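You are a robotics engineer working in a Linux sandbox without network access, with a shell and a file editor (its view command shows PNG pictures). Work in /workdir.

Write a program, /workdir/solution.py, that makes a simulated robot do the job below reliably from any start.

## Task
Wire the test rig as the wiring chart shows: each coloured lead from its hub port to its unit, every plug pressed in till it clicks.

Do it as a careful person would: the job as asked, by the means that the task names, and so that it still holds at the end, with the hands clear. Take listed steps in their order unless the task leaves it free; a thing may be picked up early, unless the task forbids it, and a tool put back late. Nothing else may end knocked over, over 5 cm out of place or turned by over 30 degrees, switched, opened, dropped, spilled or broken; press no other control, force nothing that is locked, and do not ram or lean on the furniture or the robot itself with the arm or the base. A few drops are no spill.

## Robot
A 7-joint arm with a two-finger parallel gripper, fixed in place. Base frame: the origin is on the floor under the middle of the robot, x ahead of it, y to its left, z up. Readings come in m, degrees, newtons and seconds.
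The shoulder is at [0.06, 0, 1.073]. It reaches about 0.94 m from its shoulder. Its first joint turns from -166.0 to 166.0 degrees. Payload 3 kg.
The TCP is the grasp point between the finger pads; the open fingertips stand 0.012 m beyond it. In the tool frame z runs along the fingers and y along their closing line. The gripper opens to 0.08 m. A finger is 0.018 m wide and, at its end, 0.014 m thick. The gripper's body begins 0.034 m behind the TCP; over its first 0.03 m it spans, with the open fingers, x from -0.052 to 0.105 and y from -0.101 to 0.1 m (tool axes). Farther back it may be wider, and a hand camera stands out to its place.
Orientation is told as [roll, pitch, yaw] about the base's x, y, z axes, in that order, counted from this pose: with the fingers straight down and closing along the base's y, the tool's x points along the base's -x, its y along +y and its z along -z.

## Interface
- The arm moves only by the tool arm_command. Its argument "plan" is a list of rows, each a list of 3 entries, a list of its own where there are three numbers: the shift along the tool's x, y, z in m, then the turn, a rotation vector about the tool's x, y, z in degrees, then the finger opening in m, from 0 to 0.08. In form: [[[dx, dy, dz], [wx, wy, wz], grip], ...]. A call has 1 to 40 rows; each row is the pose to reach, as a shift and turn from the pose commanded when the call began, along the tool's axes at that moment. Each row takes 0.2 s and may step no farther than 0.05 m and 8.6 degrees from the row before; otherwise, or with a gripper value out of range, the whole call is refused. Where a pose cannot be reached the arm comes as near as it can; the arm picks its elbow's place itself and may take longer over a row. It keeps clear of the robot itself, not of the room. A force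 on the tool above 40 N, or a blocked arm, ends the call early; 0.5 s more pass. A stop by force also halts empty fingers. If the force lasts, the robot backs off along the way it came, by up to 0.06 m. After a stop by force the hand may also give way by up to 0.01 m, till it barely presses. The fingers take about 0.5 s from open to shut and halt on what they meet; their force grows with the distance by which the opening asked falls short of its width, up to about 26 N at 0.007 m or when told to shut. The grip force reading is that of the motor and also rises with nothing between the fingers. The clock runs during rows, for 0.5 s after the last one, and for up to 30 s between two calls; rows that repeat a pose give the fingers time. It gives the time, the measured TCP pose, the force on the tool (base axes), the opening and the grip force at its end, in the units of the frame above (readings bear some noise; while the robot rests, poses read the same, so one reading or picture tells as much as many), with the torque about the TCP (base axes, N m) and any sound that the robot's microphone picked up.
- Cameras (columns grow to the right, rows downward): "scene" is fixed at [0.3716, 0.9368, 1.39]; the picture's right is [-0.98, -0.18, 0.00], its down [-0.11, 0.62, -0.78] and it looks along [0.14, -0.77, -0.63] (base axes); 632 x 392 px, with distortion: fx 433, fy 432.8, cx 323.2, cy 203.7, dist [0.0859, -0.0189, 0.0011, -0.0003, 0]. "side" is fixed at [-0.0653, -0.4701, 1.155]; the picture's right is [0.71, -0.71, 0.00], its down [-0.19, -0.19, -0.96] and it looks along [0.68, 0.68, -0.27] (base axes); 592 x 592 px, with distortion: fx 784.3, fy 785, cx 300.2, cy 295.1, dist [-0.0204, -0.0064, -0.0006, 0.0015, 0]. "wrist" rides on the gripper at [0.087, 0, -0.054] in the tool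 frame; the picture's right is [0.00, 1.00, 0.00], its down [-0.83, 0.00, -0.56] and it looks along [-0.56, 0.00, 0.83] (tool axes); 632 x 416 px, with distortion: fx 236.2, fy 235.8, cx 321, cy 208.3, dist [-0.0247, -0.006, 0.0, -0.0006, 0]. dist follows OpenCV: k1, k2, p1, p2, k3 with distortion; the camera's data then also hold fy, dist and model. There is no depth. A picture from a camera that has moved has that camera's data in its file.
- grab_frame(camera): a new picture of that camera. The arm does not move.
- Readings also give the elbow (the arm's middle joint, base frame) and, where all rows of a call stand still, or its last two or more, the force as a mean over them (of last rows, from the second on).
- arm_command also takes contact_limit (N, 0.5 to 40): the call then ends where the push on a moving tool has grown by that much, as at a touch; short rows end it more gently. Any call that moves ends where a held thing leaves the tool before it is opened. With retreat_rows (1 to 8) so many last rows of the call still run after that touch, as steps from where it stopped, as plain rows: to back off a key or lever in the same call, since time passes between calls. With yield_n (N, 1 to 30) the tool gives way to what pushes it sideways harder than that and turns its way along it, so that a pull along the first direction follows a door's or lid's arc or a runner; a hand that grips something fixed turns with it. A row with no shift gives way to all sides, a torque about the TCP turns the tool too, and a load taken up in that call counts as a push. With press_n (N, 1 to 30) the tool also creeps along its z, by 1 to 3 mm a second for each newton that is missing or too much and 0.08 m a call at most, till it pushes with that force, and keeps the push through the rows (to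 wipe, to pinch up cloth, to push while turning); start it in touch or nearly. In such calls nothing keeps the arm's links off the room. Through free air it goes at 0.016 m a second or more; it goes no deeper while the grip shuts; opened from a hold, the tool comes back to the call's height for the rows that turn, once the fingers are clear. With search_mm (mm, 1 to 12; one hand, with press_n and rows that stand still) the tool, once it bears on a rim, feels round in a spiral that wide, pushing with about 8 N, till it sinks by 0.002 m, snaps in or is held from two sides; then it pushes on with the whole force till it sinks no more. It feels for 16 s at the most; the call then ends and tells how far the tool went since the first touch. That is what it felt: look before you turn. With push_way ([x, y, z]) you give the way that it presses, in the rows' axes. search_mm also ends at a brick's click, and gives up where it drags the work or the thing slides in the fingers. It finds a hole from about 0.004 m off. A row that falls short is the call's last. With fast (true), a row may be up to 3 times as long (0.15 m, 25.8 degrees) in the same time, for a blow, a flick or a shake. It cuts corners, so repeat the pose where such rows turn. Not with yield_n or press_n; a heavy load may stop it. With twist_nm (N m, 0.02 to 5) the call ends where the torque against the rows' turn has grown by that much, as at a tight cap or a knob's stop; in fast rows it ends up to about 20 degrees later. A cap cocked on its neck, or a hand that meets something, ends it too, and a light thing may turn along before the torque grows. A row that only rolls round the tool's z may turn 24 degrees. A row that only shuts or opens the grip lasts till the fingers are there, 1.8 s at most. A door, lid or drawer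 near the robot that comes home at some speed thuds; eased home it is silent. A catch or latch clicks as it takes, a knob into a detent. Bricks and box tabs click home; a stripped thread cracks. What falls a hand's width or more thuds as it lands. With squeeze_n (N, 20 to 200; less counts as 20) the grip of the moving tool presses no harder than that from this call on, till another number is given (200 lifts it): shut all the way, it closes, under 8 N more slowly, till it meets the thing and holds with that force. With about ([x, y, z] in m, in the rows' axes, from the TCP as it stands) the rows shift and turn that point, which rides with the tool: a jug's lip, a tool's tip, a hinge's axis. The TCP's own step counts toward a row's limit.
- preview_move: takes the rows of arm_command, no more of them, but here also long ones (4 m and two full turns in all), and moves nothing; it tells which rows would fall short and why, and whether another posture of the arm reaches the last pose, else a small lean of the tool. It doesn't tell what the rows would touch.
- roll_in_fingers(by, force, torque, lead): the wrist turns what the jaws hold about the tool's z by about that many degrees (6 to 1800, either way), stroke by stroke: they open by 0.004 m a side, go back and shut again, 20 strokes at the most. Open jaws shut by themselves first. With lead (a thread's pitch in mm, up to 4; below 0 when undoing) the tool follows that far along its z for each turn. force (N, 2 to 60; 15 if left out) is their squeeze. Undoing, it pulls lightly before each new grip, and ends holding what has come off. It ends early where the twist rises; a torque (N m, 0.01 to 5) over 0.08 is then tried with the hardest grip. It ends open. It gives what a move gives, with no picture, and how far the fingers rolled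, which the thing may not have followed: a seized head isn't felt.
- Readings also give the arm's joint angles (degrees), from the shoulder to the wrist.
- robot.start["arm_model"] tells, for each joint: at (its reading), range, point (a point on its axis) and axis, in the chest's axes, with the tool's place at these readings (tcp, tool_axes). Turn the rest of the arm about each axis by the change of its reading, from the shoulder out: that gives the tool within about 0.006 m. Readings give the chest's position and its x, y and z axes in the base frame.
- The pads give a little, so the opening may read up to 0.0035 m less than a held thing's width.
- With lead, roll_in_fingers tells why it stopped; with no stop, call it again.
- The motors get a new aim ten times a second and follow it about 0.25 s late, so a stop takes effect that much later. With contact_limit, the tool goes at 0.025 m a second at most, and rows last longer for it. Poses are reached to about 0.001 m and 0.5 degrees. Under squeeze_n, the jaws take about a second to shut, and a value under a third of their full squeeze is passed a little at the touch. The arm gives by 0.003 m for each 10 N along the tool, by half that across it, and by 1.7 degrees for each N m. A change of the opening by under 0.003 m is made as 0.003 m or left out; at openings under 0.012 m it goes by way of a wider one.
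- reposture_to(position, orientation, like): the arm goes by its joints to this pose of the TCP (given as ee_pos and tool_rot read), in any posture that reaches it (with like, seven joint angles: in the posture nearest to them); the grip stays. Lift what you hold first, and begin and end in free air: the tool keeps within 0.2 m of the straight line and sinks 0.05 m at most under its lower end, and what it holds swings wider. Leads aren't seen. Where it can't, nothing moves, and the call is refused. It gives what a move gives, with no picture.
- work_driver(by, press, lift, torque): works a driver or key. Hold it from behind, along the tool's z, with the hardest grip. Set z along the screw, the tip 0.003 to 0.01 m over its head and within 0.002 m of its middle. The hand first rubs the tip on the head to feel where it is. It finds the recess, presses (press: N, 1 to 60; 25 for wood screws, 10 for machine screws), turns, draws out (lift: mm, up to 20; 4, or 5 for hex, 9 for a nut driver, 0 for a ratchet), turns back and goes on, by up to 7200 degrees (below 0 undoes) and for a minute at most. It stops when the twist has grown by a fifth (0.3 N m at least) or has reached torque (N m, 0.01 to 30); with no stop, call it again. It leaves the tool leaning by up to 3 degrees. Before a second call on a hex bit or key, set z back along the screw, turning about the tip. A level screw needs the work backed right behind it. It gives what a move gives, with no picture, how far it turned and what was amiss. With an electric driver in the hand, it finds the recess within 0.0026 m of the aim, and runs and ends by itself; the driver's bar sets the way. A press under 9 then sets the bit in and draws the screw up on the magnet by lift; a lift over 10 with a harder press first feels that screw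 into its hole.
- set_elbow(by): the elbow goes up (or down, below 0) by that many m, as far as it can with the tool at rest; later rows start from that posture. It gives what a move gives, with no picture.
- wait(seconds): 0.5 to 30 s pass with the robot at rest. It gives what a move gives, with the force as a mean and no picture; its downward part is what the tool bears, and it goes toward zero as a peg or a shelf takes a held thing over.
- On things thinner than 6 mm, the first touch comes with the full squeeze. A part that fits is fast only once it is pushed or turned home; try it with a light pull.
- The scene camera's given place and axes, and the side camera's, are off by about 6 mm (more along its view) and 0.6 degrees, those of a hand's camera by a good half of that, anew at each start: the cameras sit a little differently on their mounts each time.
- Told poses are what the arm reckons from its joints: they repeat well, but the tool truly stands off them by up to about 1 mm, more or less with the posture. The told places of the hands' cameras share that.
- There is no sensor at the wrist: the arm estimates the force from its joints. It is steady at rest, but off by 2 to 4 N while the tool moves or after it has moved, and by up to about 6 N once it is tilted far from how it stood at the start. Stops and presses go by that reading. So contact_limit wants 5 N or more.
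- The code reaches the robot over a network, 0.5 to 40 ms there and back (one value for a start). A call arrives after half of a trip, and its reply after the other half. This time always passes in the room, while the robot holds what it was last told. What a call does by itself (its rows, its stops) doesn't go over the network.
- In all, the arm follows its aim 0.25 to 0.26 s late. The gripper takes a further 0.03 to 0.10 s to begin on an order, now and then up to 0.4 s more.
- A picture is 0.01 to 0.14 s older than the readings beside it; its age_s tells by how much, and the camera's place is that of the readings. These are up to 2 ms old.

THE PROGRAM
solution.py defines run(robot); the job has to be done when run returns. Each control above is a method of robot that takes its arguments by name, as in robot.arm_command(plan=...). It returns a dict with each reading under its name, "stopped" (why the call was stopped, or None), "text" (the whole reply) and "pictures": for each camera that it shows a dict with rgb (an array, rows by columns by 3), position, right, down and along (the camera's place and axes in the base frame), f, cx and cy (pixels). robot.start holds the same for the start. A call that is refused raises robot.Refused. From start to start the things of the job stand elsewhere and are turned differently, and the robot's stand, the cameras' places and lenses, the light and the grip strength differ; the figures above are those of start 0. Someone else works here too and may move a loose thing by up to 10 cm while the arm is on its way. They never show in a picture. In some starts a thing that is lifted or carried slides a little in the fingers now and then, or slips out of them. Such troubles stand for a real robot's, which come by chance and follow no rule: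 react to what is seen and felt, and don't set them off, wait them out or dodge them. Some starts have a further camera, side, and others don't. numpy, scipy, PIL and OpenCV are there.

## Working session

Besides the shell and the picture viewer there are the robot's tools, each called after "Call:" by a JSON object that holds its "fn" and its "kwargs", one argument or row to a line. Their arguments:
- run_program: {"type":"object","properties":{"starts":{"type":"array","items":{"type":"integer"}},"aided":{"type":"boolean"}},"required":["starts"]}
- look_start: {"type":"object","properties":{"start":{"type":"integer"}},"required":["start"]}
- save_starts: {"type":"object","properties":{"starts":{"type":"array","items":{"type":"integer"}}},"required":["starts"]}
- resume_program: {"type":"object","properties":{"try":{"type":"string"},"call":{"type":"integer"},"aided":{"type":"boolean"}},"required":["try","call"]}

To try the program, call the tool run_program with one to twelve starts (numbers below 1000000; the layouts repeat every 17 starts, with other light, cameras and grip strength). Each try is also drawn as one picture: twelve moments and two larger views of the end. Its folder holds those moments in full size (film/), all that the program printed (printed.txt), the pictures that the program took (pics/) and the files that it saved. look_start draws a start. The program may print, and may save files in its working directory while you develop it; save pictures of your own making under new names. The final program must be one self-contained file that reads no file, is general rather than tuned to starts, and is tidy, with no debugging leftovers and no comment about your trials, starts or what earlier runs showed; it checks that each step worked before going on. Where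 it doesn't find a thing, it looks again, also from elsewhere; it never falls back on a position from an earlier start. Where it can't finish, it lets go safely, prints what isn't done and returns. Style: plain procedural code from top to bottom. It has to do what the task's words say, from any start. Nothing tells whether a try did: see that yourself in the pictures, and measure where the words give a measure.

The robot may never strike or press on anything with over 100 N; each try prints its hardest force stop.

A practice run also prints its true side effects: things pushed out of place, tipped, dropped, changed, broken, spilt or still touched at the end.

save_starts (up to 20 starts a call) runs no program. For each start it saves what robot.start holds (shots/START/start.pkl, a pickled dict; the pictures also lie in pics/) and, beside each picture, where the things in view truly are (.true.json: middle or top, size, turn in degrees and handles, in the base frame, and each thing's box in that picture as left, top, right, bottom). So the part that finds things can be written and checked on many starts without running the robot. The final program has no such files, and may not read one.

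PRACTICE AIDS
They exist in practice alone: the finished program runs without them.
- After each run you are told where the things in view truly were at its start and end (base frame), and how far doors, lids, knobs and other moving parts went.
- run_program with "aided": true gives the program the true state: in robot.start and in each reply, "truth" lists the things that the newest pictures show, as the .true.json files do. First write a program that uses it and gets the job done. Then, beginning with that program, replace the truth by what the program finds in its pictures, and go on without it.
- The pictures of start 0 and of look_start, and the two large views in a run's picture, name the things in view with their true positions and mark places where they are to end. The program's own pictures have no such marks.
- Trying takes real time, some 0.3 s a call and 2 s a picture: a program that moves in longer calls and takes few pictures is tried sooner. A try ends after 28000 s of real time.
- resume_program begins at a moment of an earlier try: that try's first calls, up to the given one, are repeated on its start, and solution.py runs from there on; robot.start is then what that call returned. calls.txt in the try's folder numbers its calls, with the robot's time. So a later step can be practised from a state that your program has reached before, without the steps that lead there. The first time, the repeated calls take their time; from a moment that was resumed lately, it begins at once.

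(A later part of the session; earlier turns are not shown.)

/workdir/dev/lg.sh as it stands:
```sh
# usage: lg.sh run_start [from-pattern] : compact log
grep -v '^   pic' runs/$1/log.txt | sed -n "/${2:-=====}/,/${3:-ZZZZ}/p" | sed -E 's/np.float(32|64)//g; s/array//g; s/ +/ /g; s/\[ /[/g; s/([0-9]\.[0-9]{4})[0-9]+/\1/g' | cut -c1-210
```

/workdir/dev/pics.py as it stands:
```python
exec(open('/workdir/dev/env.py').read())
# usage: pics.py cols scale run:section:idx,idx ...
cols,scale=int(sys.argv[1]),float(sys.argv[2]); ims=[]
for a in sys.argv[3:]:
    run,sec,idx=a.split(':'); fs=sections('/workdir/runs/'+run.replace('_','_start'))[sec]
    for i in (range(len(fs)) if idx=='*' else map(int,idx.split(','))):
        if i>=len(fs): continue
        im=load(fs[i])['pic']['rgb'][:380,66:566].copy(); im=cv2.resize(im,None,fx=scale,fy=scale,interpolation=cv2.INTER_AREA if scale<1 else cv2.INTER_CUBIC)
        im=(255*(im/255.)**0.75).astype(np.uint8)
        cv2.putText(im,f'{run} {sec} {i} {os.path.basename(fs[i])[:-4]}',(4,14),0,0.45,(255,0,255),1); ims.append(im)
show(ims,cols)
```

Call:
{"fn": "run_program", "kwargs": {
  "starts": [1,13,2,4],
  "aided": true
}}

```text
start 1: the program ran to its end; ended at 525 s after 397 calls; force stops 0; side effects: none; picture: runs/016_start1/film.png
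truly, at the start (base frame, m): red lead middle [0.758, -0.008, 0.757]; red plug middle [0.781, 0.092, 0.76], turned 179.0 degrees; red plug middle [0.737, 0.093, 0.76], turned 179.0 degrees; yellow lead middle [0.512, -0.004, 0.757]; yellow plug middle [0.535, 0.097, 0.76], turned 179.0 degrees; yellow plug middle [0.491, 0.098, 0.76], turned 179.0 degrees; green lead middle [0.84, -0.008, 0.757]; green plug middle [0.863, 0.093, 0.76], turned 179.0 degrees; green plug middle [0.819, 0.094, 0.76], turned 179.0 degrees; white lead middle [0.594, -0.006, 0.757]; white plug middle [0.617, 0.097, 0.76], turned 179.0 degrees; white plug middle [0.573, 0.097, 0.76], turned 179.0 degrees; blue lead middle [0.676, -0.006, 0.757]; blue plug middle [0.699, 0.093, 0.759], turned 179.0 degrees; blue plug middle [0.655, 0.094, 0.759], turned 179.0 degrees; leads tray middle [0.677, 0.017, 0.77], turned 179.0 degrees
truly, at the end (base frame, m): red lead middle [0.664, 0.405, 0.832]; red plug middle [0.577, 0.421, 0.807], turned 95.0 degrees; red plug middle [0.688, 0.377, 0.807], turned -84.0 degrees; yellow lead middle [0.666, 0.323, 0.832]; yellow plug middle [0.696, 0.274, 0.805], turned -85.0 degrees; yellow plug middle [0.582, 0.369, 0.805], turned 95.0 degrees; green lead middle [0.675, 0.382, 0.826]; green plug middle [0.586, 0.316, 0.805], turned 95.0 degrees; green plug middle [0.683, 0.429, 0.805], turned -85.0 degrees; white lead middle [0.681, 0.277, 0.838]; white plug middle [0.701, 0.222, 0.804], turned -54.0 degrees; white plug middle [0.591, 0.265, 0.804], turned 50.0 degrees; blue lead middle [0.646, 0.287, 0.82]; blue plug middle [0.594, 0.212, 0.807], turned -85.0 degrees; blue plug middle [0.692, 0.326, 0.807], turned -86.0 degrees; test rig middle [0.664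, 0.323, 0.785], turned -85.0 degrees

start 13: the program ran to its end; ended at 566 s after 425 calls; force stops 1, the hardest at 40 N; side effects: none; picture: runs/016_start13/film.png
truly, at the start (base frame, m): red lead middle [0.621, 0.134, 0.757]; red plug middle [0.646, 0.233, 0.76], turned 178.0 degrees; red plug middle [0.602, 0.235, 0.76], turned 178.0 degrees; yellow lead middle [0.375, 0.142, 0.757]; yellow plug middle [0.401, 0.243, 0.76], turned 178.0 degrees; yellow plug middle [0.357, 0.244, 0.76], turned 178.0 degrees; green lead middle [0.703, 0.131, 0.757]; green plug middle [0.728, 0.232, 0.76], turned 178.0 degrees; green plug middle [0.684, 0.234, 0.76], turned 178.0 degrees; white lead middle [0.457, 0.139, 0.757]; white plug middle [0.482, 0.241, 0.76], turned 178.0 degrees; white plug middle [0.439, 0.242, 0.76], turned 178.0 degrees; blue lead middle [0.539, 0.137, 0.757]; blue plug middle [0.564, 0.236, 0.759], turned 178.0 degrees; blue plug middle [0.52, 0.237, 0.759], turned 178.0 degrees; leads tray middle [0.54, 0.16, 0.77], turned 178.0 degrees
truly, at the end (base frame, m): red lead middle [0.503, 0.565, 0.832]; red plug middle [0.417, 0.543, 0.807], turned 163.0 degrees; red plug middle [0.536, 0.549, 0.806], turned -60.0 degrees; yellow lead middle [0.541, 0.477, 0.826]; yellow plug middle [0.586, 0.458, 0.805], turned -61.0 degrees; yellow plug middle [0.443, 0.498, 0.805], turned 119.0 degrees; green lead middle [0.527, 0.546, 0.825]; green plug middle [0.468, 0.452, 0.805], turned 119.0 degrees; green plug middle [0.511, 0.595, 0.805], turned -61.0 degrees; white lead middle [0.577, 0.429, 0.836]; white plug middle [0.612, 0.413, 0.804], turned -31.0 degrees; white plug middle [0.494, 0.407, 0.804], turned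 73.0 degrees; blue lead middle [0.574, 0.446, 0.82]; blue plug middle [0.518, 0.36, 0.808], turned 119.0 degrees; blue plug middle [0.561, 0.503, 0.807], turned -61.0 degrees; test rig middle [0.537, 0.49, 0.785], turned -61.0 degrees

start 2: the program ran to its end; ended at 517 s after 399 calls; force stops 0; side effects: none; picture: runs/016_start2/film.png
truly, at the start (base frame, m): red lead middle [0.772, 0.024, 0.757]; red plug middle [0.791, 0.124, 0.76], turned -179.0 degrees; red plug middle [0.748, 0.123, 0.76], turned -179.0 degrees; yellow lead middle [0.526, 0.018, 0.757]; yellow plug middle [0.546, 0.12, 0.76], turned -179.0 degrees; yellow plug middle [0.502, 0.119, 0.76], turned -179.0 degrees; green lead middle [0.854, 0.026, 0.757]; green plug middle [0.873, 0.128, 0.76], turned -179.0 degrees; green plug middle [0.829, 0.127, 0.76], turned -179.0 degrees; white lead middle [0.608, 0.02, 0.757]; white plug middle [0.627, 0.123, 0.76], turned -179.0 degrees; white plug middle [0.584, 0.122, 0.76], turned -179.0 degrees; blue lead middle [0.69, 0.022, 0.757]; blue plug middle [0.71, 0.122, 0.759], turned -179.0 degrees; blue plug middle [0.666, 0.121, 0.759], turned -179.0 degrees; leads tray middle [0.689, 0.045, 0.77], turned -179.0 degrees
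truly, at the end (base frame, m): red lead middle [0.656, 0.421, 0.832]; red plug middle [0.568, 0.422, 0.807], turned 121.0 degrees; red plug middle [0.684, 0.396, 0.806], turned -76.0 degrees; yellow lead middle [0.661, 0.351, 0.835]; yellow plug middle [0.708, 0.295, 0.804], turned -76.0 degrees; yellow plug middle [0.581, 0.371, 0.805], turned 104.0 degrees; green lead middle [0.667, 0.403, 0.825]; green plug middle [0.593, 0.32, 0.805], turned 104.0 degrees; green plug middle [0.672, 0.447, 0.805], turned -76.0 degrees; white lead middle [0.696, 0.298, 0.852]; white plug middle [0.72, 0.244, 0.804], turned -46.0 degrees; white plug middle [0.605, 0.27, 0.804], turned 103.0 degrees; blue lead middle [0.648, 0.317, 0.819]; blue plug middle [0.617, 0.219, 0.807], turned -76.0 degrees; blue plug middle [0.696, 0.345, 0.807], turned -75.0 degrees; test rig middle [0.669, 0.339, 0.785], turned -77.0 degrees

start 4: the program ran to its end; ended at 1178 s after 781 calls; force stops 0; side effects: none; picture: runs/016_start4/film.png
truly, at the start (base frame, m): red lead middle [0.607, 0.146, 0.757]; red plug middle [0.623, 0.248, 0.76], turned -177.0 degrees; red plug middle [0.579, 0.245, 0.76], turned -177.0 degrees; yellow lead middle [0.362, 0.132, 0.757]; yellow plug middle [0.378, 0.235, 0.76], turned -177.0 degrees; yellow plug middle [0.334, 0.232, 0.76], turned -177.0 degrees; green lead middle [0.689, 0.151, 0.757]; green plug middle [0.705, 0.254, 0.76], turned -177.0 degrees; green plug middle [0.661, 0.251, 0.76], turned -177.0 degrees; white lead middle [0.443, 0.137, 0.757]; white plug middle [0.459, 0.24, 0.76], turned -177.0 degrees; white plug middle [0.415, 0.238, 0.76], turned -177.0 degrees; blue lead middle [0.525, 0.142, 0.757];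 blue plug middle [0.541, 0.243, 0.759], turned -177.0 degrees; blue plug middle [0.497, 0.24, 0.759], turned -177.0 degrees; leads tray middle [0.524, 0.165, 0.77], turned -177.0 degrees
truly, at the end (base frame, m): red lead middle [0.647, 0.608, 0.829]; red plug middle [0.561, 0.659, 0.807], turned 164.0 degrees; red plug middle [0.648, 0.579, 0.806], turned -107.0 degrees; yellow lead middle [0.604, 0.531, 0.829]; yellow plug middle [0.62, 0.48, 0.805], turned -107.0 degrees; yellow plug middle [0.547, 0.609, 0.805], turned 73.0 degrees; green lead middle [0.616, 0.625, 0.813]; green plug middle [0.533, 0.559, 0.805], turned -106.0 degrees; green plug middle [0.663, 0.629, 0.805], turned -105.0 degrees; white lead middle [0.596, 0.476, 0.835]; white plug middle [0.605, 0.43, 0.804], turned -105.0 degrees; white plug middle [0.518, 0.509, 0.806], turned -2.0 degrees; blue lead middle [0.508, 0.425, 0.78]; blue plug middle [0.444, 0.459, 0.76], turned -66.0 degrees; blue plug middle [0.554, 0.474, 0.779], turned 81.0 degrees; test rig middle [0.607, 0.537, 0.785], turned -106.0 degrees
The blue lead is not wired.
```

```bash
cd /workdir; python3 dev/sm.py $(cd runs; ls -d 016*) | cut -c1-200
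```

```text
# 016_start1
  13 blue7_13   look0.70 r0.0 c1.3 side1 a45 |0/28 w0 f-0.6 in(0,0) <snap10>
  69 blue4_69   look0.84 r0.74 c2.9 side0 a44 |90/28 w2 f-1.3 in(0,0) <snap7>
 107 green5_107 look0.83 r0.0 c1.2 side1 a45 |0/28 w2 f-0.1 in(0,0) <snap10>
 164 green2_164 !elbow look0.90 r0.29 c1.8 side1 a44 |0/28 w5 f0.3 in(0,0) R <snap16> R
 208 red6_208   look0.49 r-0.0 c1.1 side1 a45 |0/28 w4 f-0.1 in(0,0) <snap12> R
 267 red0_267   look0.72 !blocked
 281 red0_281   look0.67 r-0.24 c0.4 side1 a45 |0/28 w1 f0.7 in(0,0) <snap10>
 319 yellow8_319 look0.77 NF@341 r0.0 c1.2 side1 a45 |0/28 w3 f-0.2 in(0,0) <snap14> R
 379 yellow1_379 look0.83 r0.66 c4.7 side0 a49 |90/28 w4 f-1.2 in(0,0) <snap16> R
 420 white9_420 look0.96 r-0.0 c1.3 side1 a44 |30/28 w2 f-0.0 in(0,0) <snap11>
 480 white3_480 look0.66 r0.57 c-0.0 side1 a45 |0/28 w1 f0.5 in(0,0) <snap10> !doubts {} end 524.8
# 016_start13
  15 blue7_15   look0.70 r-0.0 c1.4 side1 a44 |0/28 w2 f-0.4 NF@70 in(0,-1) <snap12>
  83 blue4_83   look0.87 r-0.27 c2.2 sideNone a44 NF@102
 105 blue4_105  look0.78 r0.11 c0.4 side1 a44 |0/28 w1 f0.1 in(0,0) <snap6>
 141 green5_141 look0.76 r-0.0 c1.3 side1 a44 |0/28 w2 f-0.5 in(0,0) <snap16> R
 202 green2_202 look0.88 r0.31 c1.4 side1 a49 |0/28 w3 f0.5 in(0,0) <snap18> R
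 241 red6_241   !elbow look0.56 r-0.0 c1.3 side1 a44 |0/28 w6 f0.9 in(0,-1) <snap15> R
 313 red0_313   look0.87 r0.47 c0.4 side1 a44 |0/28 w9 f2.4 in(0,0) R <snap23> R
 357 yellow8_357 look0.80 r-0.0 c1.3 side1 a44 |0/28 w3 f-0.2 in(0,0) <snap15> R
 419 yellow1_419 look0.70 r0.01 c0.5 side0 a49 |90/28 w2 f0.5 in(0,0) <snap9>
 459 white9_459 look0.93 r0.0 c1.4 side1 a44 |30/28 w1 f0.1 in(0,0) <snap14>
 522 white3_522 look0.87 r0.16 c0.4 side1 a50 |0/28 w1 f0.7 in(0,0) <snap11> !doubts {} end 566.3
# 016_start2
  14 blue7_14   look0.77 r0.0 c1.3 side1 a45 |0/28 w2 f0.0 in(0,-1) <snap14>
  81 blue4_81   look0.80 r0.74 c2.8 side0 a44 |90/28 w1 f0.3 in(0,0) <snap14>
 120 green5_120 look0.78 r0.0 c1.3 side1 a45 |0/28 w4 f-1.3 in(0,0) R <snap16> R
 183 green2_183 look0.84 r0.87 c2.5 side1 a44 |0/28 w1 f-0.5 in(0,0) <snap13>
 218 red6_218   look0.63 r0.0 c1.2 side1 a44 |0/28 w1 f0.4 in(0,0) <snap14>
 275 red0_275   look0.82 r0.09 c0.3 side1 a45 |0/28 w5 f1.7 in(0,0) <snap18> R
 315 yellow8_315 look0.82 r0.0 c1.3 side1 a44 |0/28 w0 f-0.4 in(0,0) <snap13>
 373 yellow1_373 look0.73 r0.81 c3.2 side1 a54 |0/28 w0 f0.2 in(0,0) <snap13>
 412 white9_412 look0.90 r0.0 c1.3 side1 a44 |30/28 w1 f0.4 in(0,0) <snap16> R
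 472 white3_472 look0.95 r-0.03 c0.7 side1 a54 |0/28 w0 f0.7 in(0,0) <snap13> !doubts {9: 0.03} end 517.4
# 016_start4
  16 blue7_16   look0.52 NF@36 NF@37 r0.0 c1.2 side1 a44 |0/28 w7 f-3.9 NF@71
  74 blue7_74   !elbow look0.81 r-0.03 c1.0 side1 a49 |0/28 w0 f-2.8 in(0,0) <snap16>
 120 blue4_120  !elbow nograsp
 124 blue4_124  nograsp
 130 blue7_130  !grip_seated 7 (0, 28) NF@140 R NF@145 R NF@149 R NF@153 R
 160 green5_160 look0.63 r0.0 c1.2 side1 a45 |0/28 w5 f-0.9 in(0,0) R <snap14> R
 223 green2_223 !elbow look0.84 r0.78 c2.6 side0 a44 |90/28 w0 f-0.0 in(0,0) <snap14>
 263 red6_263   look0.52 NF@284 r-0.0 c1.2 side1 a44 |0/28 w4 f-1.0 in(0,1) <snap14> R
 330 red0_330   !elbow look0.83 r0.81 c0.1 side1 a44 |0/28 w1 f0.8 in(0,0) <snap14>
 369 yellow8_369 look0.77 NF@390 r0.0 c1.2 side1 a45 |0/28 w4 f-0.7 in(0,0) <snap20> R
 429 yellow1_429 look0.75 r0.85 c2.2 side0 a45 |90/28 w4 f-0.4 in(0,0) <snap16> R
 472 white9_472 look0.91 NF@494 NF@496 r-0.0 c1.2 side1 a44 |0/28 w4 f0.1 in(0,0) <snap18> R
 534 white3_534 look0.82 r0.62 c-0.0 side1 a45 |0/28 w5 f0.4 in(0,0) R <snap19> !doubts {}
 578 blue4_578  nograsp
 583 blue4_583  nograsp
 589 blue7_589  !grip_seated 7 (0, 12) <pop@600> |0/12 w6 f8.5 TRK! NF@637
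 639 blue7_639  TRK! look0.36 r-0.0 c3.7 side0 a69 |None/None NF@668
 671 blue7_671  !elbow nograsp look0.72 r0.81 c2.9 side0 a54 |None/None
 701 blue7_701  !elbow nograsp look0.85 r0.37 c1.2 sideNone a44 NF@729
 732 blue7_732  nograsp look0.83 r0.33 c1.1 sideNone a44 NF@759
 762 blue7_762  look0.77 nograsp !doubts {2: -0.07, 9: 0.02}
 783 blue7_783  look0.84 r0.64 c4.5 side0 a44 |None/None NF@812
 814 blue7_814  !again nograsp look0.78 r0.78 c4.1 side0 a59 |None/None NF@847
 851 blue7_851  look0.80 r0.0 c4.1 side1 a65 |0/20 t48 w3 f7.2 TRK! NF@918
 920 blue7_920  !elbow TRK! nograsp look0.46 r0.0 c1.4 side0 a44 |None/None NF@958
 961 blue7_961  !elbow look0.68 nograsp
 975 blue7_975  nograsp look0.86 r0.6 c5.0 side0 a45 |None/None NF@1009
1012 blue7_1012 look0.78 r0.0 c4.5 side1 a75 |0/20 t43 w2 f2.6 TRK! NF@1118
1121 blue7_1121 !elbow TRK! look0.86 r0.0 c1.3 side1 a44 |0/12 NF@1162 w72 !doubts {2: -0.01, 9: 0.07} end 1177.9
```

```bash
cd /workdir && sh dev/lg.sh 016_start4 blue7_16 blue7_74 | sed -n '/last look/,/felt/p' | cut -c1-170; sh dev/lg.sh 016_start4 blue4_120 green5_160 | grep -v rocked| cut -c1-170;  sh dev/lg.sh 016_start13 blue7_15 blue4_83 | sed -n '/wiped/,/ENTERED/p' | cut -c1-170; python3 dev/pics.py 2 1.2 016_4:blue4_120:0,1
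```

```text
last look [0.5205] [1.5137 0.4133 0.0162] tool z [-0.1781 0.6853 -0.7061] y [0.9683 0.2499 -0.0017]
plug blue [0.0054 -0.2575 -0.0351] [-0.26 0.97 -0. ] roll 0.0 cost 1.2 err [-1.3 1.3 -1.7] 0 1
 . 34.5 [0.0071 -0.2647 -0.0191] [-0.3, 45.1, -86.2] F [0.3 -3.5 0.4] w 0.0238 0.0 q [12, 28, 6, 132, 83, 40, 27] 
 . 36.1 [0.0081 -0.2655 -0.0228] [-0.2, 45.1, -86.1] F [-0. -3.2 0.5] w 0.0238 0.1 q [12, 29, 6, 132, 83, 40, 27] 
NOT FOLLOWED stopped in row 4: the force on the tool changed by as much as was asked; the commanded pose now lies on the row's line, as far along as the tool got []
 . 37.5 [0.0079 -0.2656 -0.0228] [-0.2, 45.1, -86.1] F [-0.2 -3.4 0.9] w 0.0238 0.1 q [12, 29, 6, 132, 83, 40, 27] 
NOT FOLLOWED stopped in row 2: the force on the tool changed by as much as was asked; the commanded pose now lies on the row's line, as far along as the tool got []
 . 38.4 [0.0079 -0.2655 -0.0228] [-0.2, 45.1, -86.1] F [0. -3.1 0.5] w 0.0158 40.6 q [12, 29, 6, 132, 83, 40, 27] 
held {'colour': 'blue', 'side': 1, 'pivot': ([-0.0072, 0. , 0.0102]), 'angle': (44.8933), 'length': (0.0283)}
 true picked blue rig [0.0071 -0.259 -0.0334] tool [-0.003 0.001 0.012] yaw -165 tilt 90
 . 42.7 [0.0156 -0.292 0.4105] [-0.3, 45.2, -86.2] F [-0.4 -1.3 0.2] w 0.0158 40.7 q [8, -18, 1, 126, 47, 73, 80] 
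 . 46.5 [-0.2207 -0.0395 0.399 ] [0.0, -15.1, -10.9] F [0.4 0.2 -0.1] w 0.0162 40.6 q [26, -3, 40, 105, -12, 74, 80] 
 . 50.4 [-0.0807 0.0004 0.1394] [0.2, -5.1, -10.9] F [-0.5 -0.9 -0.1] w 0.0162 41.1 q [22, 29, 33, 104, -26, 50, 80] 
track 27 [2.2938 -1.2493 0.0829]
stance 0 28
 . 52.2 [-0.0492 0.0002 0.0538] [0.0, -28.1, -10.9] F [-0.6 0.7 0.4] w 0.0162 41.7 q [38, 35, 15, 106, -58, 40, 107] 
track 20 [0.7301 0.294 -0.0309]
 true carried blue rig [-0.0424 -0.0008 0.0416] tool [-0.0008 -0.0005 0.0143] yaw -90 tilt 18
 . 54.1 [-0.0486 -0.0001 0.0232] [0.0, -28.0, -10.9] F [-0.5 0.8 -0.3] w 0.0162 40.7 q [39, 39, 13, 104, -60, 38, 109] 
 . 55.4 [-0.0487 -0.0002 0.0232] [0.0, -28.0, -10.9] F [-0.5 0.8 -0.3] w 0.0168 7.5 q [39, 39, 13, 104, -60, 38, 109] 
 . 57.7 [-0.0697 -0.0002 0.027 ] [0.0, -28.1, -10.9] F [2.8 -0.1 0.2] w 0.0168 7.0 q [41, 37, 14, 106, -60, 39, 111] 
 . 58.6 [-0.0698 -0.0001 0.0269] [0.0, -28.1, -10.9] F [1.9 0.3 0.2] w 0.0158 41.2 q [41, 37, 14, 106, -60, 39, 111] 
 true wiped blue rig [-0.0587 -0.0008 0.0146] tool [-0.0039 -0.0007 0.016 ] yaw -90 tilt 7
 . 60.0 [-0.0685 -0. 0.0452] [0.0, -28.1, -10.9] F [0. 0.4 -0.6] w 0.0158 41.1 q [40, 35, 15, 107, -58, 40, 109] 
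 . 61.9 [0.0014 0.0004 0.0379] [0.0, -28.3, -10.9] F [-0.1 -1. 6. ] w 0.0158 40.4 q [35, 40, 14, 99, -59, 39, 103] 
 . 62.8 [0.0014 0.0005 0.0379] [0.0, -28.3, -10.9] F [-0.1 -1. 6. ] w 0.0158 40.3 q [35, 40, 14, 99, -59, 39, 103] 
lean 0.003 depth -3.9373 [-0.1 -1. 6. ] [-0.17 -0.07 0.2 ] set()
felt -3.9373
===== blue4_120
 . 122.2 [-0.1439 0.0298 0.1239] [0.1, 10.3, -10.6] F [-0.5 -0.5 -0.3] w 0.0799 0.1 q [17, 38, 44, 99, -19, 56, 78] 
 . 123.8 [-0.1443 -0.1095 0.1238] [0.2, 10.4, -10.6] F [-0.4 -0.8 1. ] w 0.0799 0.1 q [-4, 19, 55, 128, -9, 45, 67] 
 . 124.8 [-0.1438 -0.1099 0.1232] [0.1, 10.4, -10.6] F [0.5 -0.6 0.3] w 0.0799 0.1 q [2, 16, 47, 128, -4, 45, 63] 
! elbow
track 23 [-0.7247 -0.113 -0.0241]
fit blue [-0.1202 -0.0179 -0.0162] [-0.4794 -0.6929 -0.5386] 0.838 0.9034 [0.9121 0.8555]
plug blue [-0.1203 -0.0178 -0.0158] [-0.46 -0.69 -0.56] roll 0.83 cost None err [-0.7 1.2 -0.1] -5 -12
fit blue [0.0135 -0.0078 -0.0334] [-0.7244 -0.0708 0.6857] -0.0247 0.6199 [0.6162 0.6083]
===== blue4_124
 . 129.3 [-0.1432 0.0305 0.1236] [0.1, 10.4, -10.6] F [-0.7 -0.4 -0.4] w 0.0799 0.1 q [21, 36, 39, 99, -15, 56, 76] 
 . 130.9 [-0.1441 -0.1105 0.1238] [0.2, 10.4, -10.6] F [0.3 -0.4 0.9] w 0.0799 0.1 q [4, 15, 45, 128, -2, 45, 62] 
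track 23 [-0.0229 -0.0693 0.0265]
fit blue [-0.1202 -0.018 -0.0168] [-0.486 -0.6961 -0.5284] 0.8441 0.8994 [0.8984 0.8706]
plug blue [-0.1206 -0.0177 -0.0152] [-0.45 -0.69 -0.57] roll 0.82 cost None err [-1. 1.2 0.5] -6 -10
fit blue [0.0137 -0.0082 -0.034 ] [-0.7203 -0.0998 0.6864] -0.0566 0.6023 [0.5967 0.6355]
===== blue7_130
! grip_seated 7 (0, 28)
 . 135.9 [0.012 0.0005 0.0546] [0.0, -27.8, -10.8] F [-0.6 -0.3 0.5] w 0.03 0.1 q [30, 40, 20, 99, -60, 41, 101] 
 . 138.4 [0.0253 -0.0004 0.0221] [0.0, -27.8, -10.8] F [-0. -0.5 1.1] w 0.03 0.0 q [30, 45, 18, 96, -62, 40, 102] 
 . 139.3 [0.0253 -0.0003 0.0222] [0.0, -27.8, -10.8] F [0. -0.2 1.3] w 0.0165 41.3 q [30, 45, 18, 96, -62, 40, 102] 
 true picked blue rig [0.0281 -0.0004 0.0146] tool [0.0011 -0.0001 0.008 ] yaw -90 tilt 0
 . 140.6 [0.0255 -0.0005 0.0246] [-0.1, -27.8, -10.8] F [-1.3 -2.3 3. ] w 0.0165 40.6 q [30, 44, 18, 96, -62, 40, 102] 
NOT FOLLOWED stopped in row 4: the force on the tool changed by as much as was asked; the commanded pose now lies on the row's line, as far along as the tool got []
 . 143.0 [0.0254 -0.0006 0.024 ] [-0.1, -27.6, -10.7] F [-1. 0. 4.1] w 0.0165 40.6 q [31, 44, 17, 96, -61, 39, 102] 
 . 143.7 [0.0254 -0.0006 0.024 ] [0.0, -27.6, -10.8] F [-1.2 -0.6 5.9] w 0.0165 41.1 q [31, 44, 17, 96, -61, 39, 102] 
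 . 145.1 [0.0255 -0.0005 0.0252] [-0.1, -27.7, -10.8] F [-1. 0. 3.4] w 0.0165 41.1 q [31, 44, 17, 96, -61, 39, 102] 
NOT FOLLOWED stopped in row 4: the force on the tool changed by as much as was asked; the commanded pose now lies on the row's line, as far along as the tool got []
 . 147.4 [0.0254 -0.0005 0.0247] [0.1, -27.7, -11.0] F [-0.4 0.3 0.7] w 0.0165 41.0 q [32, 44, 16, 96, -60, 39, 102] 
 . 148.1 [0.0254 -0.0005 0.0247] [0.1, -27.7, -11.0] F [-0.5 -0.4 2.8] w 0.0165 40.6 q [32, 44, 16, 96, -60, 39, 102] 
 . 149.5 [0.0255 -0.0009 0.0257] [0.1, -27.7, -11.0] F [-0.2 -0.4 2.1] w 0.0165 41.4 q [32, 44, 16, 96, -60, 39, 102] 
NOT FOLLOWED stopped in row 4: the force on the tool changed by as much as was asked; the commanded pose now lies on the row's line, as far along as the tool got []
 . 151.8 [0.0255 -0.0008 0.0252] [0.1, -27.5, -10.7] F [0.8 -1. 0.1] w 0.0165 41.1 q [32, 44, 16, 96, -60, 38, 101] 
 . 152.5 [0.0255 -0.0008 0.0252] [0.2, -27.6, -10.7] F [0.3 -1.1 2.7] w 0.0165 41.0 q [32, 44, 16, 96, -60, 38, 101] 
 . 153.9 [0.0254 -0.0005 0.0272] [0.2, -27.6, -10.7] F [-0.2 -1.2 3.1] w 0.0165 41.2 q [32, 44, 16, 96, -60, 38, 101] 
NOT FOLLOWED stopped in row 4: the force on the tool changed by as much as was asked; the commanded pose now lies on the row's line, as far along as the tool got []
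 . 156.2 [0.0255 -0.0003 0.0276] [0.2, -27.5, -10.8] F [-0.1 -1. 4.1] w 0.0165 40.8 q [33, 43, 15, 96, -59, 38, 101] 
 . 156.9 [0.0255 -0.0003 0.0276] [0.2, -27.4, -10.8] F [-1. -1.7 4.6] w 0.0165 40.8 q [33, 43, 15, 96, -59, 38, 101] 
 . 158.3 [0.0255 -0.0003 0.0275] [0.2, -27.4, -10.8] F [-0.5 -0.4 0.7] w 0.0284 0.0 q [33, 43, 15, 96, -59, 38, 100] 
 . 160.0 [-0.0072 -0.0005 0.1001] [0.2, -27.4, -10.7] F [-0.2 0.4 0.5] w 0.0284 0.0 q [32, 33, 18, 103, -54, 42, 98] 
===== green5_160
 true wiped blue rig [-0.0577 -0.0007 0.0164] tool [-0.004 -0.0003 0.0142] yaw -90 tilt 2
 . 60.8 [-0.0667 -0.0002 0.0455] [-0.1, -28.1, 29.2] F [0.6 0.7 -1.7] w 0.0161 37.8 q [54, 30, -12, 122, -56, 1, 71] 
 . 62.7 [0.0027 -0.0001 0.034 ] [0.0, -28.1, 29.1] F [-0.4 1.7 0.6] w 0.0161 38.1 q [44, 38, -2, 109, -47, 6, 59] 
 . 63.7 [0.0028 0. 0.0337] [0.0, -28.3, 29.1] F [-1.6 1.3 5.2] w 0.0161 38.0 q [44, 38, -2, 109, -47, 6, 59] 
lean 0.003 depth -0.4074 [-1.6 1.3 5.2] [-0.02 0.05 -0.21] set()
felt -0.4074
 . 64.4 [0.0025 0.0002 0.0378] [-0.1, -28.1, 29.2] F [-0.6 1. 0.1] w 0.0161 38.5 q [43, 37, -1, 109, -47, 7, 58] 
 . 65.3 [0.0177 0.0001 0.0376] [0.0, -28.1, 29.1] F [-0.4 0.9 1.1] w 0.0161 38.0 q [42, 39, 0, 106, -45, 8, 56] 
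 . 66.3 [0.018 0.0014 0.0367] [0.1, -28.4, 29.2] F [-1.2 2.2 8.2] w 0.0161 37.4 q [42, 39, 0, 106, -45, 8, 57] 
lean 0.006 depth -3.0 [-1.2 2.2 8.2] [0.11 0.06 -0.18] set()
 . 67.2 [0.018 0.0014 0.0368] [0.1, -28.4, 29.2] F [-1.2 2.2 8.2] w 0.0161 38.4 q [42, 39, 0, 106, -45, 8, 57] 
lean 0.005 depth -3.1 [-1.2 2.2 8.2] [0.11 0.07 -0.17] set()
 . 68.1 [0.0181 0.0014 0.0338] [0.2, -28.3, 29.1] F [0.4 3.2 5.2] w 0.0161 38.0 q [42, 40, 0, 106, -45, 8, 56] 
lean 0.006 depth -0.1 [0.4 3.2 5.2] [-0.02 0.17 -0.02] set()
 true missed blue rig [0.0279 0.0009 0.0224] tool [-0.0032 -0.0005 0.0147] yaw -90 tilt 1
 . 68.9 [0.018 -0.0004 0.0366] [-0.1, -28.1, 29.1] F [-0. 2. -0.5] w 0.0161 37.9 q [42, 39, 0, 106, -45, 8, 56] 
 . 69.8 [0.018 0.0017 0.0366] [-0.1, -28.1, 29.1] F [-0.3 1.5 0.2] w 0.0161 38.4 q [42, 39, 0, 106, -45, 8, 56] 
 . 70.8 [0.0183 0.0014 0.034 ] [0.0, -28.1, 29.1] F [-0.9 1.3 -0.5] w 0.0161 38.0 q [42, 40, 0, 106, -45, 8, 56] 
NOT FOLLOWED stopped in row 2: the force on the tool passed its limit at 40 N (the readings are from after the stop); the commanded pose is now the measured one []
lean 0.006 depth -0.3 [-0.9 1.3 -0.5] [-0.07 0.14 -0.22] set()
 . 71.7 [0.0181 0.0014 0.0337] [0.1, -28.5, 29.0] F [-0.6 0.9 7.7] w 0.0161 38.3 q [43, 40, 0, 106, -45, 7, 57] 
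lean 0.005 depth 0.0 [-0.6 0.9 7.7] [-0.03 0.11 -0.21] set()
 . 72.6 [0.018 0.0014 0.0337] [0.0, -28.6, 29.0] F [-1. -0.8 9.6] w 0.0161 37.7 q [43, 40, -1, 106, -45, 7, 57] 
lean 0.006 depth 0.0 [-1. -0.8 9.6] [-0.08 0.11 -0.2 ] set()
 true missed blue rig [0.0279 0.0009 0.0224] tool [-0.0033 -0.0005 0.0147] yaw -90 tilt 1
 . 73.4 [0.0168 0.0017 0.0367] [-0.1, -28.1, 29.2] F [-0.1 0.9 -1. ] w 0.0161 37.9 q [42, 39, 0, 106, -45, 8, 56] 
 . 74.3 [0.0172 -0.0014 0.0367] [0.0, -28.1, 29.1] F [-0.4 1.5 -0.4] w 0.0161 38.0 q [42, 39, 0, 106, -45, 8, 56] 
 . 75.3 [0.0173 -0.0011 0.0328] [0.0, -28.2, 29.1] F [-1.7 2.2 3.9] w 0.0161 37.7 q [42, 40, 0, 106, -45, 7, 56] 
lean 0.006 depth 0.9 [-1.7 2.2 3.9] [0.1 -0.08 -0.45] set()
 . 76.2 [0.0173 -0.0008 0.0317] [0.0, -28.3, 29.1] F [-3.3 1.3 7.3] w 0.0161 37.6 q [42, 40, 0, 106, -45, 7, 57] 
lean 0.005 depth 2.0 [-3.3 1.3 7.3] [0.11 -0.09 -0.46] set()
 . 77.1 [0.0173 -0.0007 0.0313] [0.1, -28.4, 29.1] F [-4.2 1.7 10.1] w 0.0161 38.0 q [42, 40, -1, 106, -45, 7, 57] 
lean 0.006 depth 2.4 [-4.2 1.7 10.1] [0.12 -0.05 -0.43] set()
ENTERED 0 -1
```

View /workdir/v/a.png

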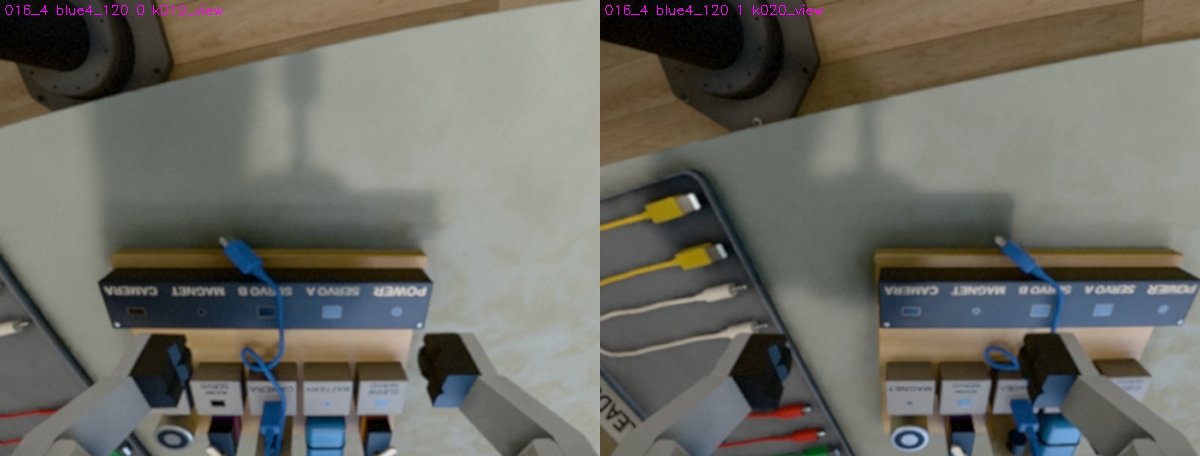

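```bash
cd /workdir && sh dev/lg.sh 016_start4 blue7_589 blue7_639 | grep -v rocked| cut -c1-150 | sed 's/ q \[.*\]//' ; sh dev/lg.sh 016_start4 blue7_851 blue7_920 | sed -n '/tipped/,$p'| cut -c1-150 | sed 's/ q \[.*\]//' | head -24; python3 dev/pics.py 3 1.0 016_4:blue7_589:0,1,2
```

```text
===== blue7_589
! grip_seated 7 (0, 12)
 . 594.5 [0.0208 -0.0003 0.0589] [-0.2, -12.1, -10.6] F [-0.4 0.5 0.9] w 0.03 0.1 
 . 597.1 [0.0263 0.0004 0.0241] [-0.1, -11.8, -10.6] F [-0.7 0.2 2.9] w 0.03 0.0 
 . 598.0 [0.0258 -0.0001 0.0248] [-0.1, -11.7, -10.6] F [-1.2 -0.7 3.6] w 0.0165 40.9 
 true picked blue rig [0.0272 -0.0008 0.0206] tool [-0.0005 -0.0007 0.0044] yaw -90 tilt 6
 . 600.3 [0.0258 -0. 0.0475] [-0.1, -11.8, -10.6] F [-1.1 0.3 -0.6] w 0.0165 40.8 pop
 . 604.1 [0.0172 0.0013 0.4101] [-0.1, -11.8, -10.7] F [-0.9 -0.1 -0.2] w 0.0165 41.2 
 . 606.4 [-0.2213 -0.0392 0.3999] [-0.4, -15.0, -10.8] F [-0.3 0.4 -0.3] w 0.0165 40.9 
 . 610.4 [-0.08 -0.1041 0.1397] [-0.2, -5.2, -10.9] F [-0.7 -0.3 -0.7] w 0.0165 41.1 
track 19 [-0.3604 -0.2304 -0.046 ]
stance 0 12
 . 612.2 [-0.0478 -0.1041 0.0509] [0.0, -27.9, -10.7] F [-0.9 -0.2 0.2] w 0.0165 41.2 
track 9 [0.9242 -0.0577 0.0501]
 true carried blue rig [-0.0472 -0.1052 0.0466] tool [0.0007 -0.001 0.0045] yaw -90 tilt 21
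 . 613.9 [-0.0475 -0.1032 0.0227] [0.5, -27.8, -11.0] F [-0.6 -0.5 3.5] w 0.0165 41.3 
 . 614.7 [-0.0469 -0.1034 0.023 ] [0.0, -27.8, -10.8] F [-1. -0.4 3. ] w 0.0168 6.5 
 . 617.4 [-0.0594 -0.104 0.0249] [0.1, -12.1, -11.0] F [-0.2 -0.9 -0.4] w 0.0168 6.6 
 . 618.3 [-0.0594 -0.104 0.025 ] [0.1, -12.1, -10.5] F [-0.2 -0.8 -0.4] w 0.0165 40.9 
 true wiped blue rig [-0.0586 -0.1043 0.0206] tool [0.0002 -0.0004 0.0045] yaw -90 tilt 6
 . 619.7 [-0.0576 -0.1038 0.0427] [0.0, -12.0, -10.5] F [-1.4 -0.9 -0.9] w 0.0165 41.0 
 . 622.6 [0.008 -0.0013 0.0315] [-0.1, -11.8, -10.0] F [-10.1 -8.9 1.7] w 0.0165 40.7 
 . 623.5 [0.0077 -0.0011 0.0281] [0.0, -11.8, -10.0] F [-10.1 -8.5 2.5] w 0.0165 41.0 
lean 0.003 depth 2.8216 [-10.1 -8.5 2.5] [-0.07 -0.08 0.44] set()
 . 624.5 [0.0078 -0.0008 0.0252] [0.0, -11.8, -9.9] F [-10.4 -8.2 3.4] w 0.0165 40.9 
lean 0.003 depth 5.7216 [-10.4 -8.2 3.4] [-0.08 -0.18 0.4 ] set()
 . 625.4 [0.0077 -0.0006 0.0224] [0.1, -11.8, -9.9] F [-11.1 -8.3 4.6] w 0.0165 40.5 
lean 0.003 depth 8.5216 [-11.1 -8.3 4.6] [0.02 -0.19 0.4 ] set()
felt 8.5216
 . 626.1 [0.0081 -0.0013 0.026 ] [0.0, -11.8, -10.0] F [-10.1 -8.5 2.5] w 0.0165 41.1 
 . 628.5 [0.0081 -0.0022 0.0477] [-0.4, -11.8, -10.0] F [-9.3 -9.3 -3. ] w 0.0165 40.9 
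 . 631.0 [-0.0998 -0.1042 0.0999] [0.0, -10.1, -10.7] F [-0.2 -0.1 -0.5] w 0.0165 40.9 
track failed
 . 635.4 [-0.1501 0.04 0.0048] [0.1, -0.3, -10.9] F [-1.3 0.3 0. ] w 0.0165 41.1 
 . 637.1 [-0.1495 0.0395 -0.0153] [0.0, -0.3, -10.9] F [-1.3 -0.7 0.9] w 0.0165 41.1 
NOT FOLLOWED stopped in row 1: the force on the tool changed by as much as was asked; the commanded pose now lies on the row's line, as far along as t
 . 638.0 [-0.1495 0.0396 -0.0152] [-0.4, 0.0, -10.9] F [-1.1 -0.3 0.3] w 0.0284 0.1 
 . 639.8 [-0.1497 0.0399 0.066 ] [-0.3, -0.1, -10.9] F [-0.2 0.1 -1.1] w 0.0284 0.1 
===== blue7_639
 true tipped blue rig [-0.1223 -0.1047 -0.0164] tool [0.0006 -0.0005 0.0131] yaw 89 tilt 48
 . 891.7 [-0.1212 -0.1042 0.0916] [-0.1, -0.3, -12.6] F [-0.7 -0.6 -0.9] w 0.0158 40.7 
 . 893.5 [-0.0453 -0.104 0.056 ] [-0.2, -28.3, -12.7] F [-0.8 -1. -0.4] w 0.0158 40.6 
track 7 [1.1079 -0.8146 -0.3016]
 true carried blue rig [-0.041 -0.1048 0.0436] tool [0.0015 -0.001 0.0133] yaw 91 tilt 20
 . 895.4 [-0.0451 -0.1036 0.0256] [-0.2, -28.3, -12.7] F [-0.1 -0.2 0.4] w 0.0158 41.1 
 . 896.6 [-0.0451 -0.1036 0.0255] [-0.2, -28.2, -12.7] F [-0.1 -0.3 0.3] w 0.0168 7.3 
 . 898.9 [-0.0659 -0.1041 0.0313] [-0.1, -20.4, -13.1] F [1.7 -1.5 0.5] w 0.0168 6.9 
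 . 899.7 [-0.0659 -0.104 0.0312] [-0.1, -20.4, -13.0] F [0.8 -1.2 0.3] w 0.0158 41.4 
 true wiped blue rig [-0.0575 -0.1044 0.0176] tool [-0.0031 -0.0003 0.0157] yaw 90 tilt 3
 . 901.0 [-0.0643 -0.1043 0.0492] [-0.1, -20.4, -13.1] F [-0.8 -1.6 -0.3] w 0.0158 41.7 
 . 903.9 [0.0018 -0.0016 0.0377] [-0.3, -20.1, -12.6] F [-6.8 -8.5 1.3] w 0.0158 40.8 
 . 904.9 [0.0021 -0.0015 0.0346] [-0.2, -20.1, -12.6] F [-7.3 -8.9 1.6] w 0.0158 41.0 
lean 0.003 depth 2.7599 [-7.3 -8.9 1.6] [0.19 -0.08 0.44] set()
 . 905.8 [0.0018 -0.0014 0.0323] [-0.2, -20.1, -12.6] F [-7.4 -8.2 2.1] w 0.0158 40.8 
lean 0.003 depth 5.0599 [-7.4 -8.2 2.1] [0.19 -0.05 0.43] set()
 . 906.7 [0.0015 -0.0018 0.0302] [-0.2, -20.1, -12.6] F [-7.2 -8.2 2.8] w 0.0158 41.2 
lean 0.003 depth 7.1599 [-7.2 -8.2 2.8] [0.23 0.06 0.39] set()
felt 7.1599
 . 907.5 [0.0017 -0.0012 0.0336] [-0.2, -20.1, -12.6] F [-7.2 -8.7 1.6] w 0.0158 41.5 
 . 909.8 [0.0018 -0.0021 0.0562] [-0.6, -20.1, -12.5] F [-8.4 -7.5 -2.9] w 0.0158 41.3 
 . 912.3 [-0.1004 -0.1037 0.1001] [-0.1, -10.0, -12.7] F [0.3 -0.9 -0.1] w 0.0158 40.7 
track failed
 . 916.6 [-0.1496 0.0409 0.0045] [0.1, -0.1, -13.1] F [0.8 -0.5 0.5] w 0.0158 41.2 
```

View /workdir/v/a.png

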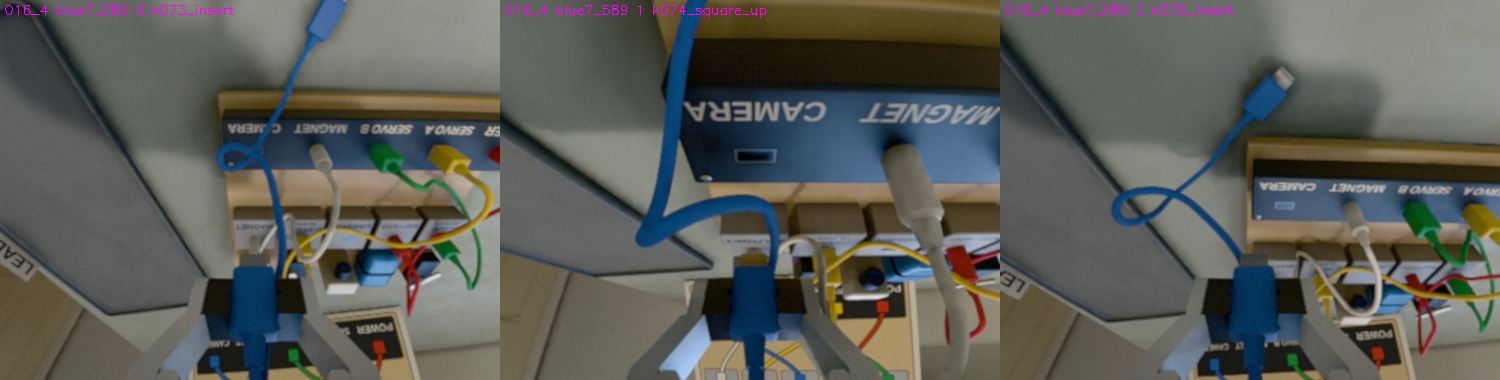

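```bash
cd /workdir && sh dev/lg.sh 016_start1 red0_267 red0_281 | sed -n '/^plug/,$p' | cut -c1-150 | sed 's/ q \[.*\]//' ; sh dev/lg.sh 016_start13 red0_313 felt | sed -n '/last look/,$p'| cut -c1-150 | sed 's/ q \[.*\]//' | head -24;  sh dev/lg.sh 016_start2 red0_275 felt | sed -n '/last look/,$p'| cut -c1-150 | grep -v '^ \.'; grep -h "true pressed" runs/016*/log.txt | sed -E 's/ +/ /g; s/\[ /[/g' | awk '{printf "%s%s,%s t%s; ", substr($3,1,1),$5,$6,$NF} NR%10==0{print ""}'
```

```text
plug red [-0.1663 0.1313 -0.0307] [-0.83 0.39 -0.4 ] roll 0.19 cost 0.3 err [-0.3 0.6 0.6] 2 -10
fit red [0.1018 0.0626 -0.0288] [0.9444 0.3273 0.0323] 0.194 0.6541 [0.6005 0.487 ]
fit red [-0.1059 0.1047 0.003 ] [-0.8026 0.558 -0.2108] -0.1527 0.5477 [0.5141 0.4956]
 . 275.9 [-0.1499 0.1235 0.0176] [-0.2, 21.6, -20.3] F [1.6 -1.4 -0.9] w 0.023 0.1 
last look [0.7174] [0.3716 -0.3604 0.1514] tool z [-0.3356 0.1519 -0.9297] y [0.4215 0.9068 -0.004 ]
plug red [-0.1662 0.1315 -0.0311] [-0.83 0.39 -0.41] roll 0.37 cost 0.3 err [-0.2 0.8 0.1] 1 -16
 . 277.8 [-0.1616 0.1292 -0.0175] [-0.1, 20.9, -20.3] F [0.5 -1. 0.6] w 0.023 0.1 
 . 278.9 [-0.1608 0.1292 -0.02 ] [0.1, 20.2, -20.4] F [-0.8 -0.7 4.2] w 0.023 0.0 
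 . 279.6 [-0.1608 0.1292 -0.0201] [0.1, 20.2, -20.4] F [-0.7 -0.8 4.1] w 0.023 0.2 
! blocked
 . 281.4 [-0.1389 0.1187 0.0545] [-0.1, 20.8, -20.3] F [0.9 -0.5 -0.9] w 0.023 0.1 
===== red0_281
last look [0.8691] [-0.4263 -0.1274 -0.1772] tool z [-0.2872 0.0755 -0.9549] y [0.285 0.9585 -0.0099]
plug red [-0.1598 0.1097 -0.0317] [-0.84 0.25 -0.48] roll 0.47 cost 0.4 err [-0.5 -0.1 -1.1] 0 -39
 . 324.0 [-0.1552 0.109 -0.0172] [-1.9, 16.7, 10.9] F [2.3 0.4 2.1] w 0.0229 0.1 
 . 325.3 [-0.1552 0.1089 -0.0228] [-1.9, 16.6, 10.9] F [1.5 0.3 2.8] w 0.0229 0.0 
 . 326.3 [-0.155 0.1088 -0.0237] [-1.9, 16.5, 10.9] F [1.6 0.4 3.3] w 0.0114 38.1 
held {'colour': 'red', 'side': 1, 'pivot': ([-0.0025, 0. , 0.0055]), 'angle': (44.9395), 'length': (0.0292)}
 true picked red rig [-0.1603 0.1101 -0.0296] tool [0.0035 -0.0002 0.0072] yaw 93 tilt 58
 . 328.8 [-0.1154 0.1031 0.0799] [0.3, -10.0, 29.0] F [-0.7 1.3 0.5] w 0.0114 38.1 
track 18 [0.2268 0.3469 0.0742]
stance 0 28
 . 330.5 [-0.0422 0.1037 0.0531] [0.4, -28.2, 29.3] F [0.6 1.5 -0.3] w 0.0114 38.1 
track 13 [0.7178 0.1928 0.0368]
 true carried red rig [-0.0423 0.1037 0.0454] tool [0.0032 -0.0003 0.007 ] yaw 126 tilt 14
 . 332.4 [-0.0413 0.104 0.0228] [0.3, -28.1, 29.1] F [-0.1 -0. 0.9] w 0.0114 37.5 
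 . 333.2 [-0.0413 0.1039 0.0228] [0.3, -28.1, 29.1] F [-0.1 -0. 1. ] w 0.0122 7.1 
 . 335.5 [-0.0622 0.1037 0.0262] [0.2, -28.1, 29.1] F [2.1 0.1 0.2] w 0.012 5.2 
 . 336.4 [-0.0622 0.1045 0.0267] [0.3, -28.1, 29.1] F [2.1 0.3 -0.1] w 0.0112 37.6 
 true wiped red rig [-0.0602 0.1045 0.0184] tool [0.0021 -0.0001 0.0083] yaw 135 tilt 9
 . 337.8 [-0.0608 0.1041 0.0453] [0.3, -28.1, 29.1] F [-0.1 1.3 -0.9] w 0.0112 37.7 
 . 339.3 [-0.0993 0.104 0.0336] [0.2, -28.1, 29.1] F [0.8 0.2 0. ] w 0.0112 38.5 
 . 340.3 [-0.099 0.1042 0.0308] [0.3, -28.1, 29.1] F [0.9 0.6 0.3] w 0.0112 37.8 
lean 0.003 depth 2.1551 [0.9 0.6 0.3] [0.01 0.19 -0.09] {'snap'}
 . 341.2 [-0.099 0.1042 0.0306] [0.3, -28.2, 29.1] F [-0.5 -0.5 5.7] w 0.0112 37.9 
lean 0.003 depth 2.3551 [-0.5 -0.5 5.7] [-0.01 0.21 -0.1 ] {'snap'}
last look [0.8199] [0.3886 -0.1366 0.1658] tool z [-0.2858 0.1397 -0.948 ] y [0.3945 0.9187 0.0165]
plug red [-0.161 0.1212 -0.0316] [-0.82 0.36 -0.44] roll 0.09 cost 0.3 err [-0.3 -0.6 -0.7] 1 -16
held {'colour': 'red', 'side': 1, 'pivot': ([-0.0026, 0. , 0.0056]), 'angle': (45.2864), 'length': (0.0291)}
 true picked red rig [-0.1607 0.1206 -0.0299] tool [0.0021 -0.0001 0.0082] yaw 77 tilt 59
track 17 [0.1847 0.131 0.0531]
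stance 0 28
track 13 [0.2532 0.0467 -0.0585]
 true carried red rig [-0.0408 0.1041 0.0451] tool [0.002 0.0002 0.008 ] yaw 110 tilt 13
 true wiped red rig [-0.0585 0.1032 0.0181] tool [0.0007 -0. 0.0095] yaw 107 tilt 5
lean 0.003 depth 1.5228 [-1.6 -0.1 0.7] [-0.04 -0.09 0.03] {'snap'}
lean 0.003 depth 1.7228 [-2.7 -1.2 6.6] [-0.09 -0.08 0.02] {'snap'}
felt 1.7228
b[0.0274,0.0002 t0; b[-0.0791,-0.1037 t2; g[0.0256,0.1036 t1; g[-0.0787,-0.0003 t1; r[0.0275,0.0516 t5; r[-0.0802,0.1035 t1; y[0.0264,-0.0526 t2; y[-0.0794,0.0518 t2; w[0.0261,-0.1044 t1; w[-0.0793,-0.052 t0; 
b[0.0269,-0.0008 t1; b[-0.0789,-0.1042 t1; g[0.0261,0.1029 t2; g[-0.0781,0.0004 t3; r[0.0267,0.0515 t3; r[-0.0813,0.1036 t7; y[0.0267,-0.0521 t1; y[-0.0786,0.0531 t3; w[0.0276,-0.1039 t1; w[-0.0796,-0.0517 t1; 
b[0.0277,-0.0007 t2; b[-0.0787,-0.1031 t1; g[0.0263,0.1032 t3; g[-0.0789,0.0005 t1; r[0.0269,0.052 t1; r[-0.0798,0.1042 t4; y[0.0279,-0.0514 t0; y[-0.079,0.0517 t0; w[0.0278,-0.104 t0; w[-0.0789,-0.052 t0; 
b[0.0274,-0.0007 t0; g[0.0276,0.1028 t0; g[-0.0776,-0.0001 t0; r[0.0273,0.0515 t2; r[-0.0766,0.1036 t1; y[0.0267,-0.0523 t4; y[-0.0777,0.0527 t3; w[0.0271,-0.1047 t2; w[-0.0781,-0.0522 t2; 
```

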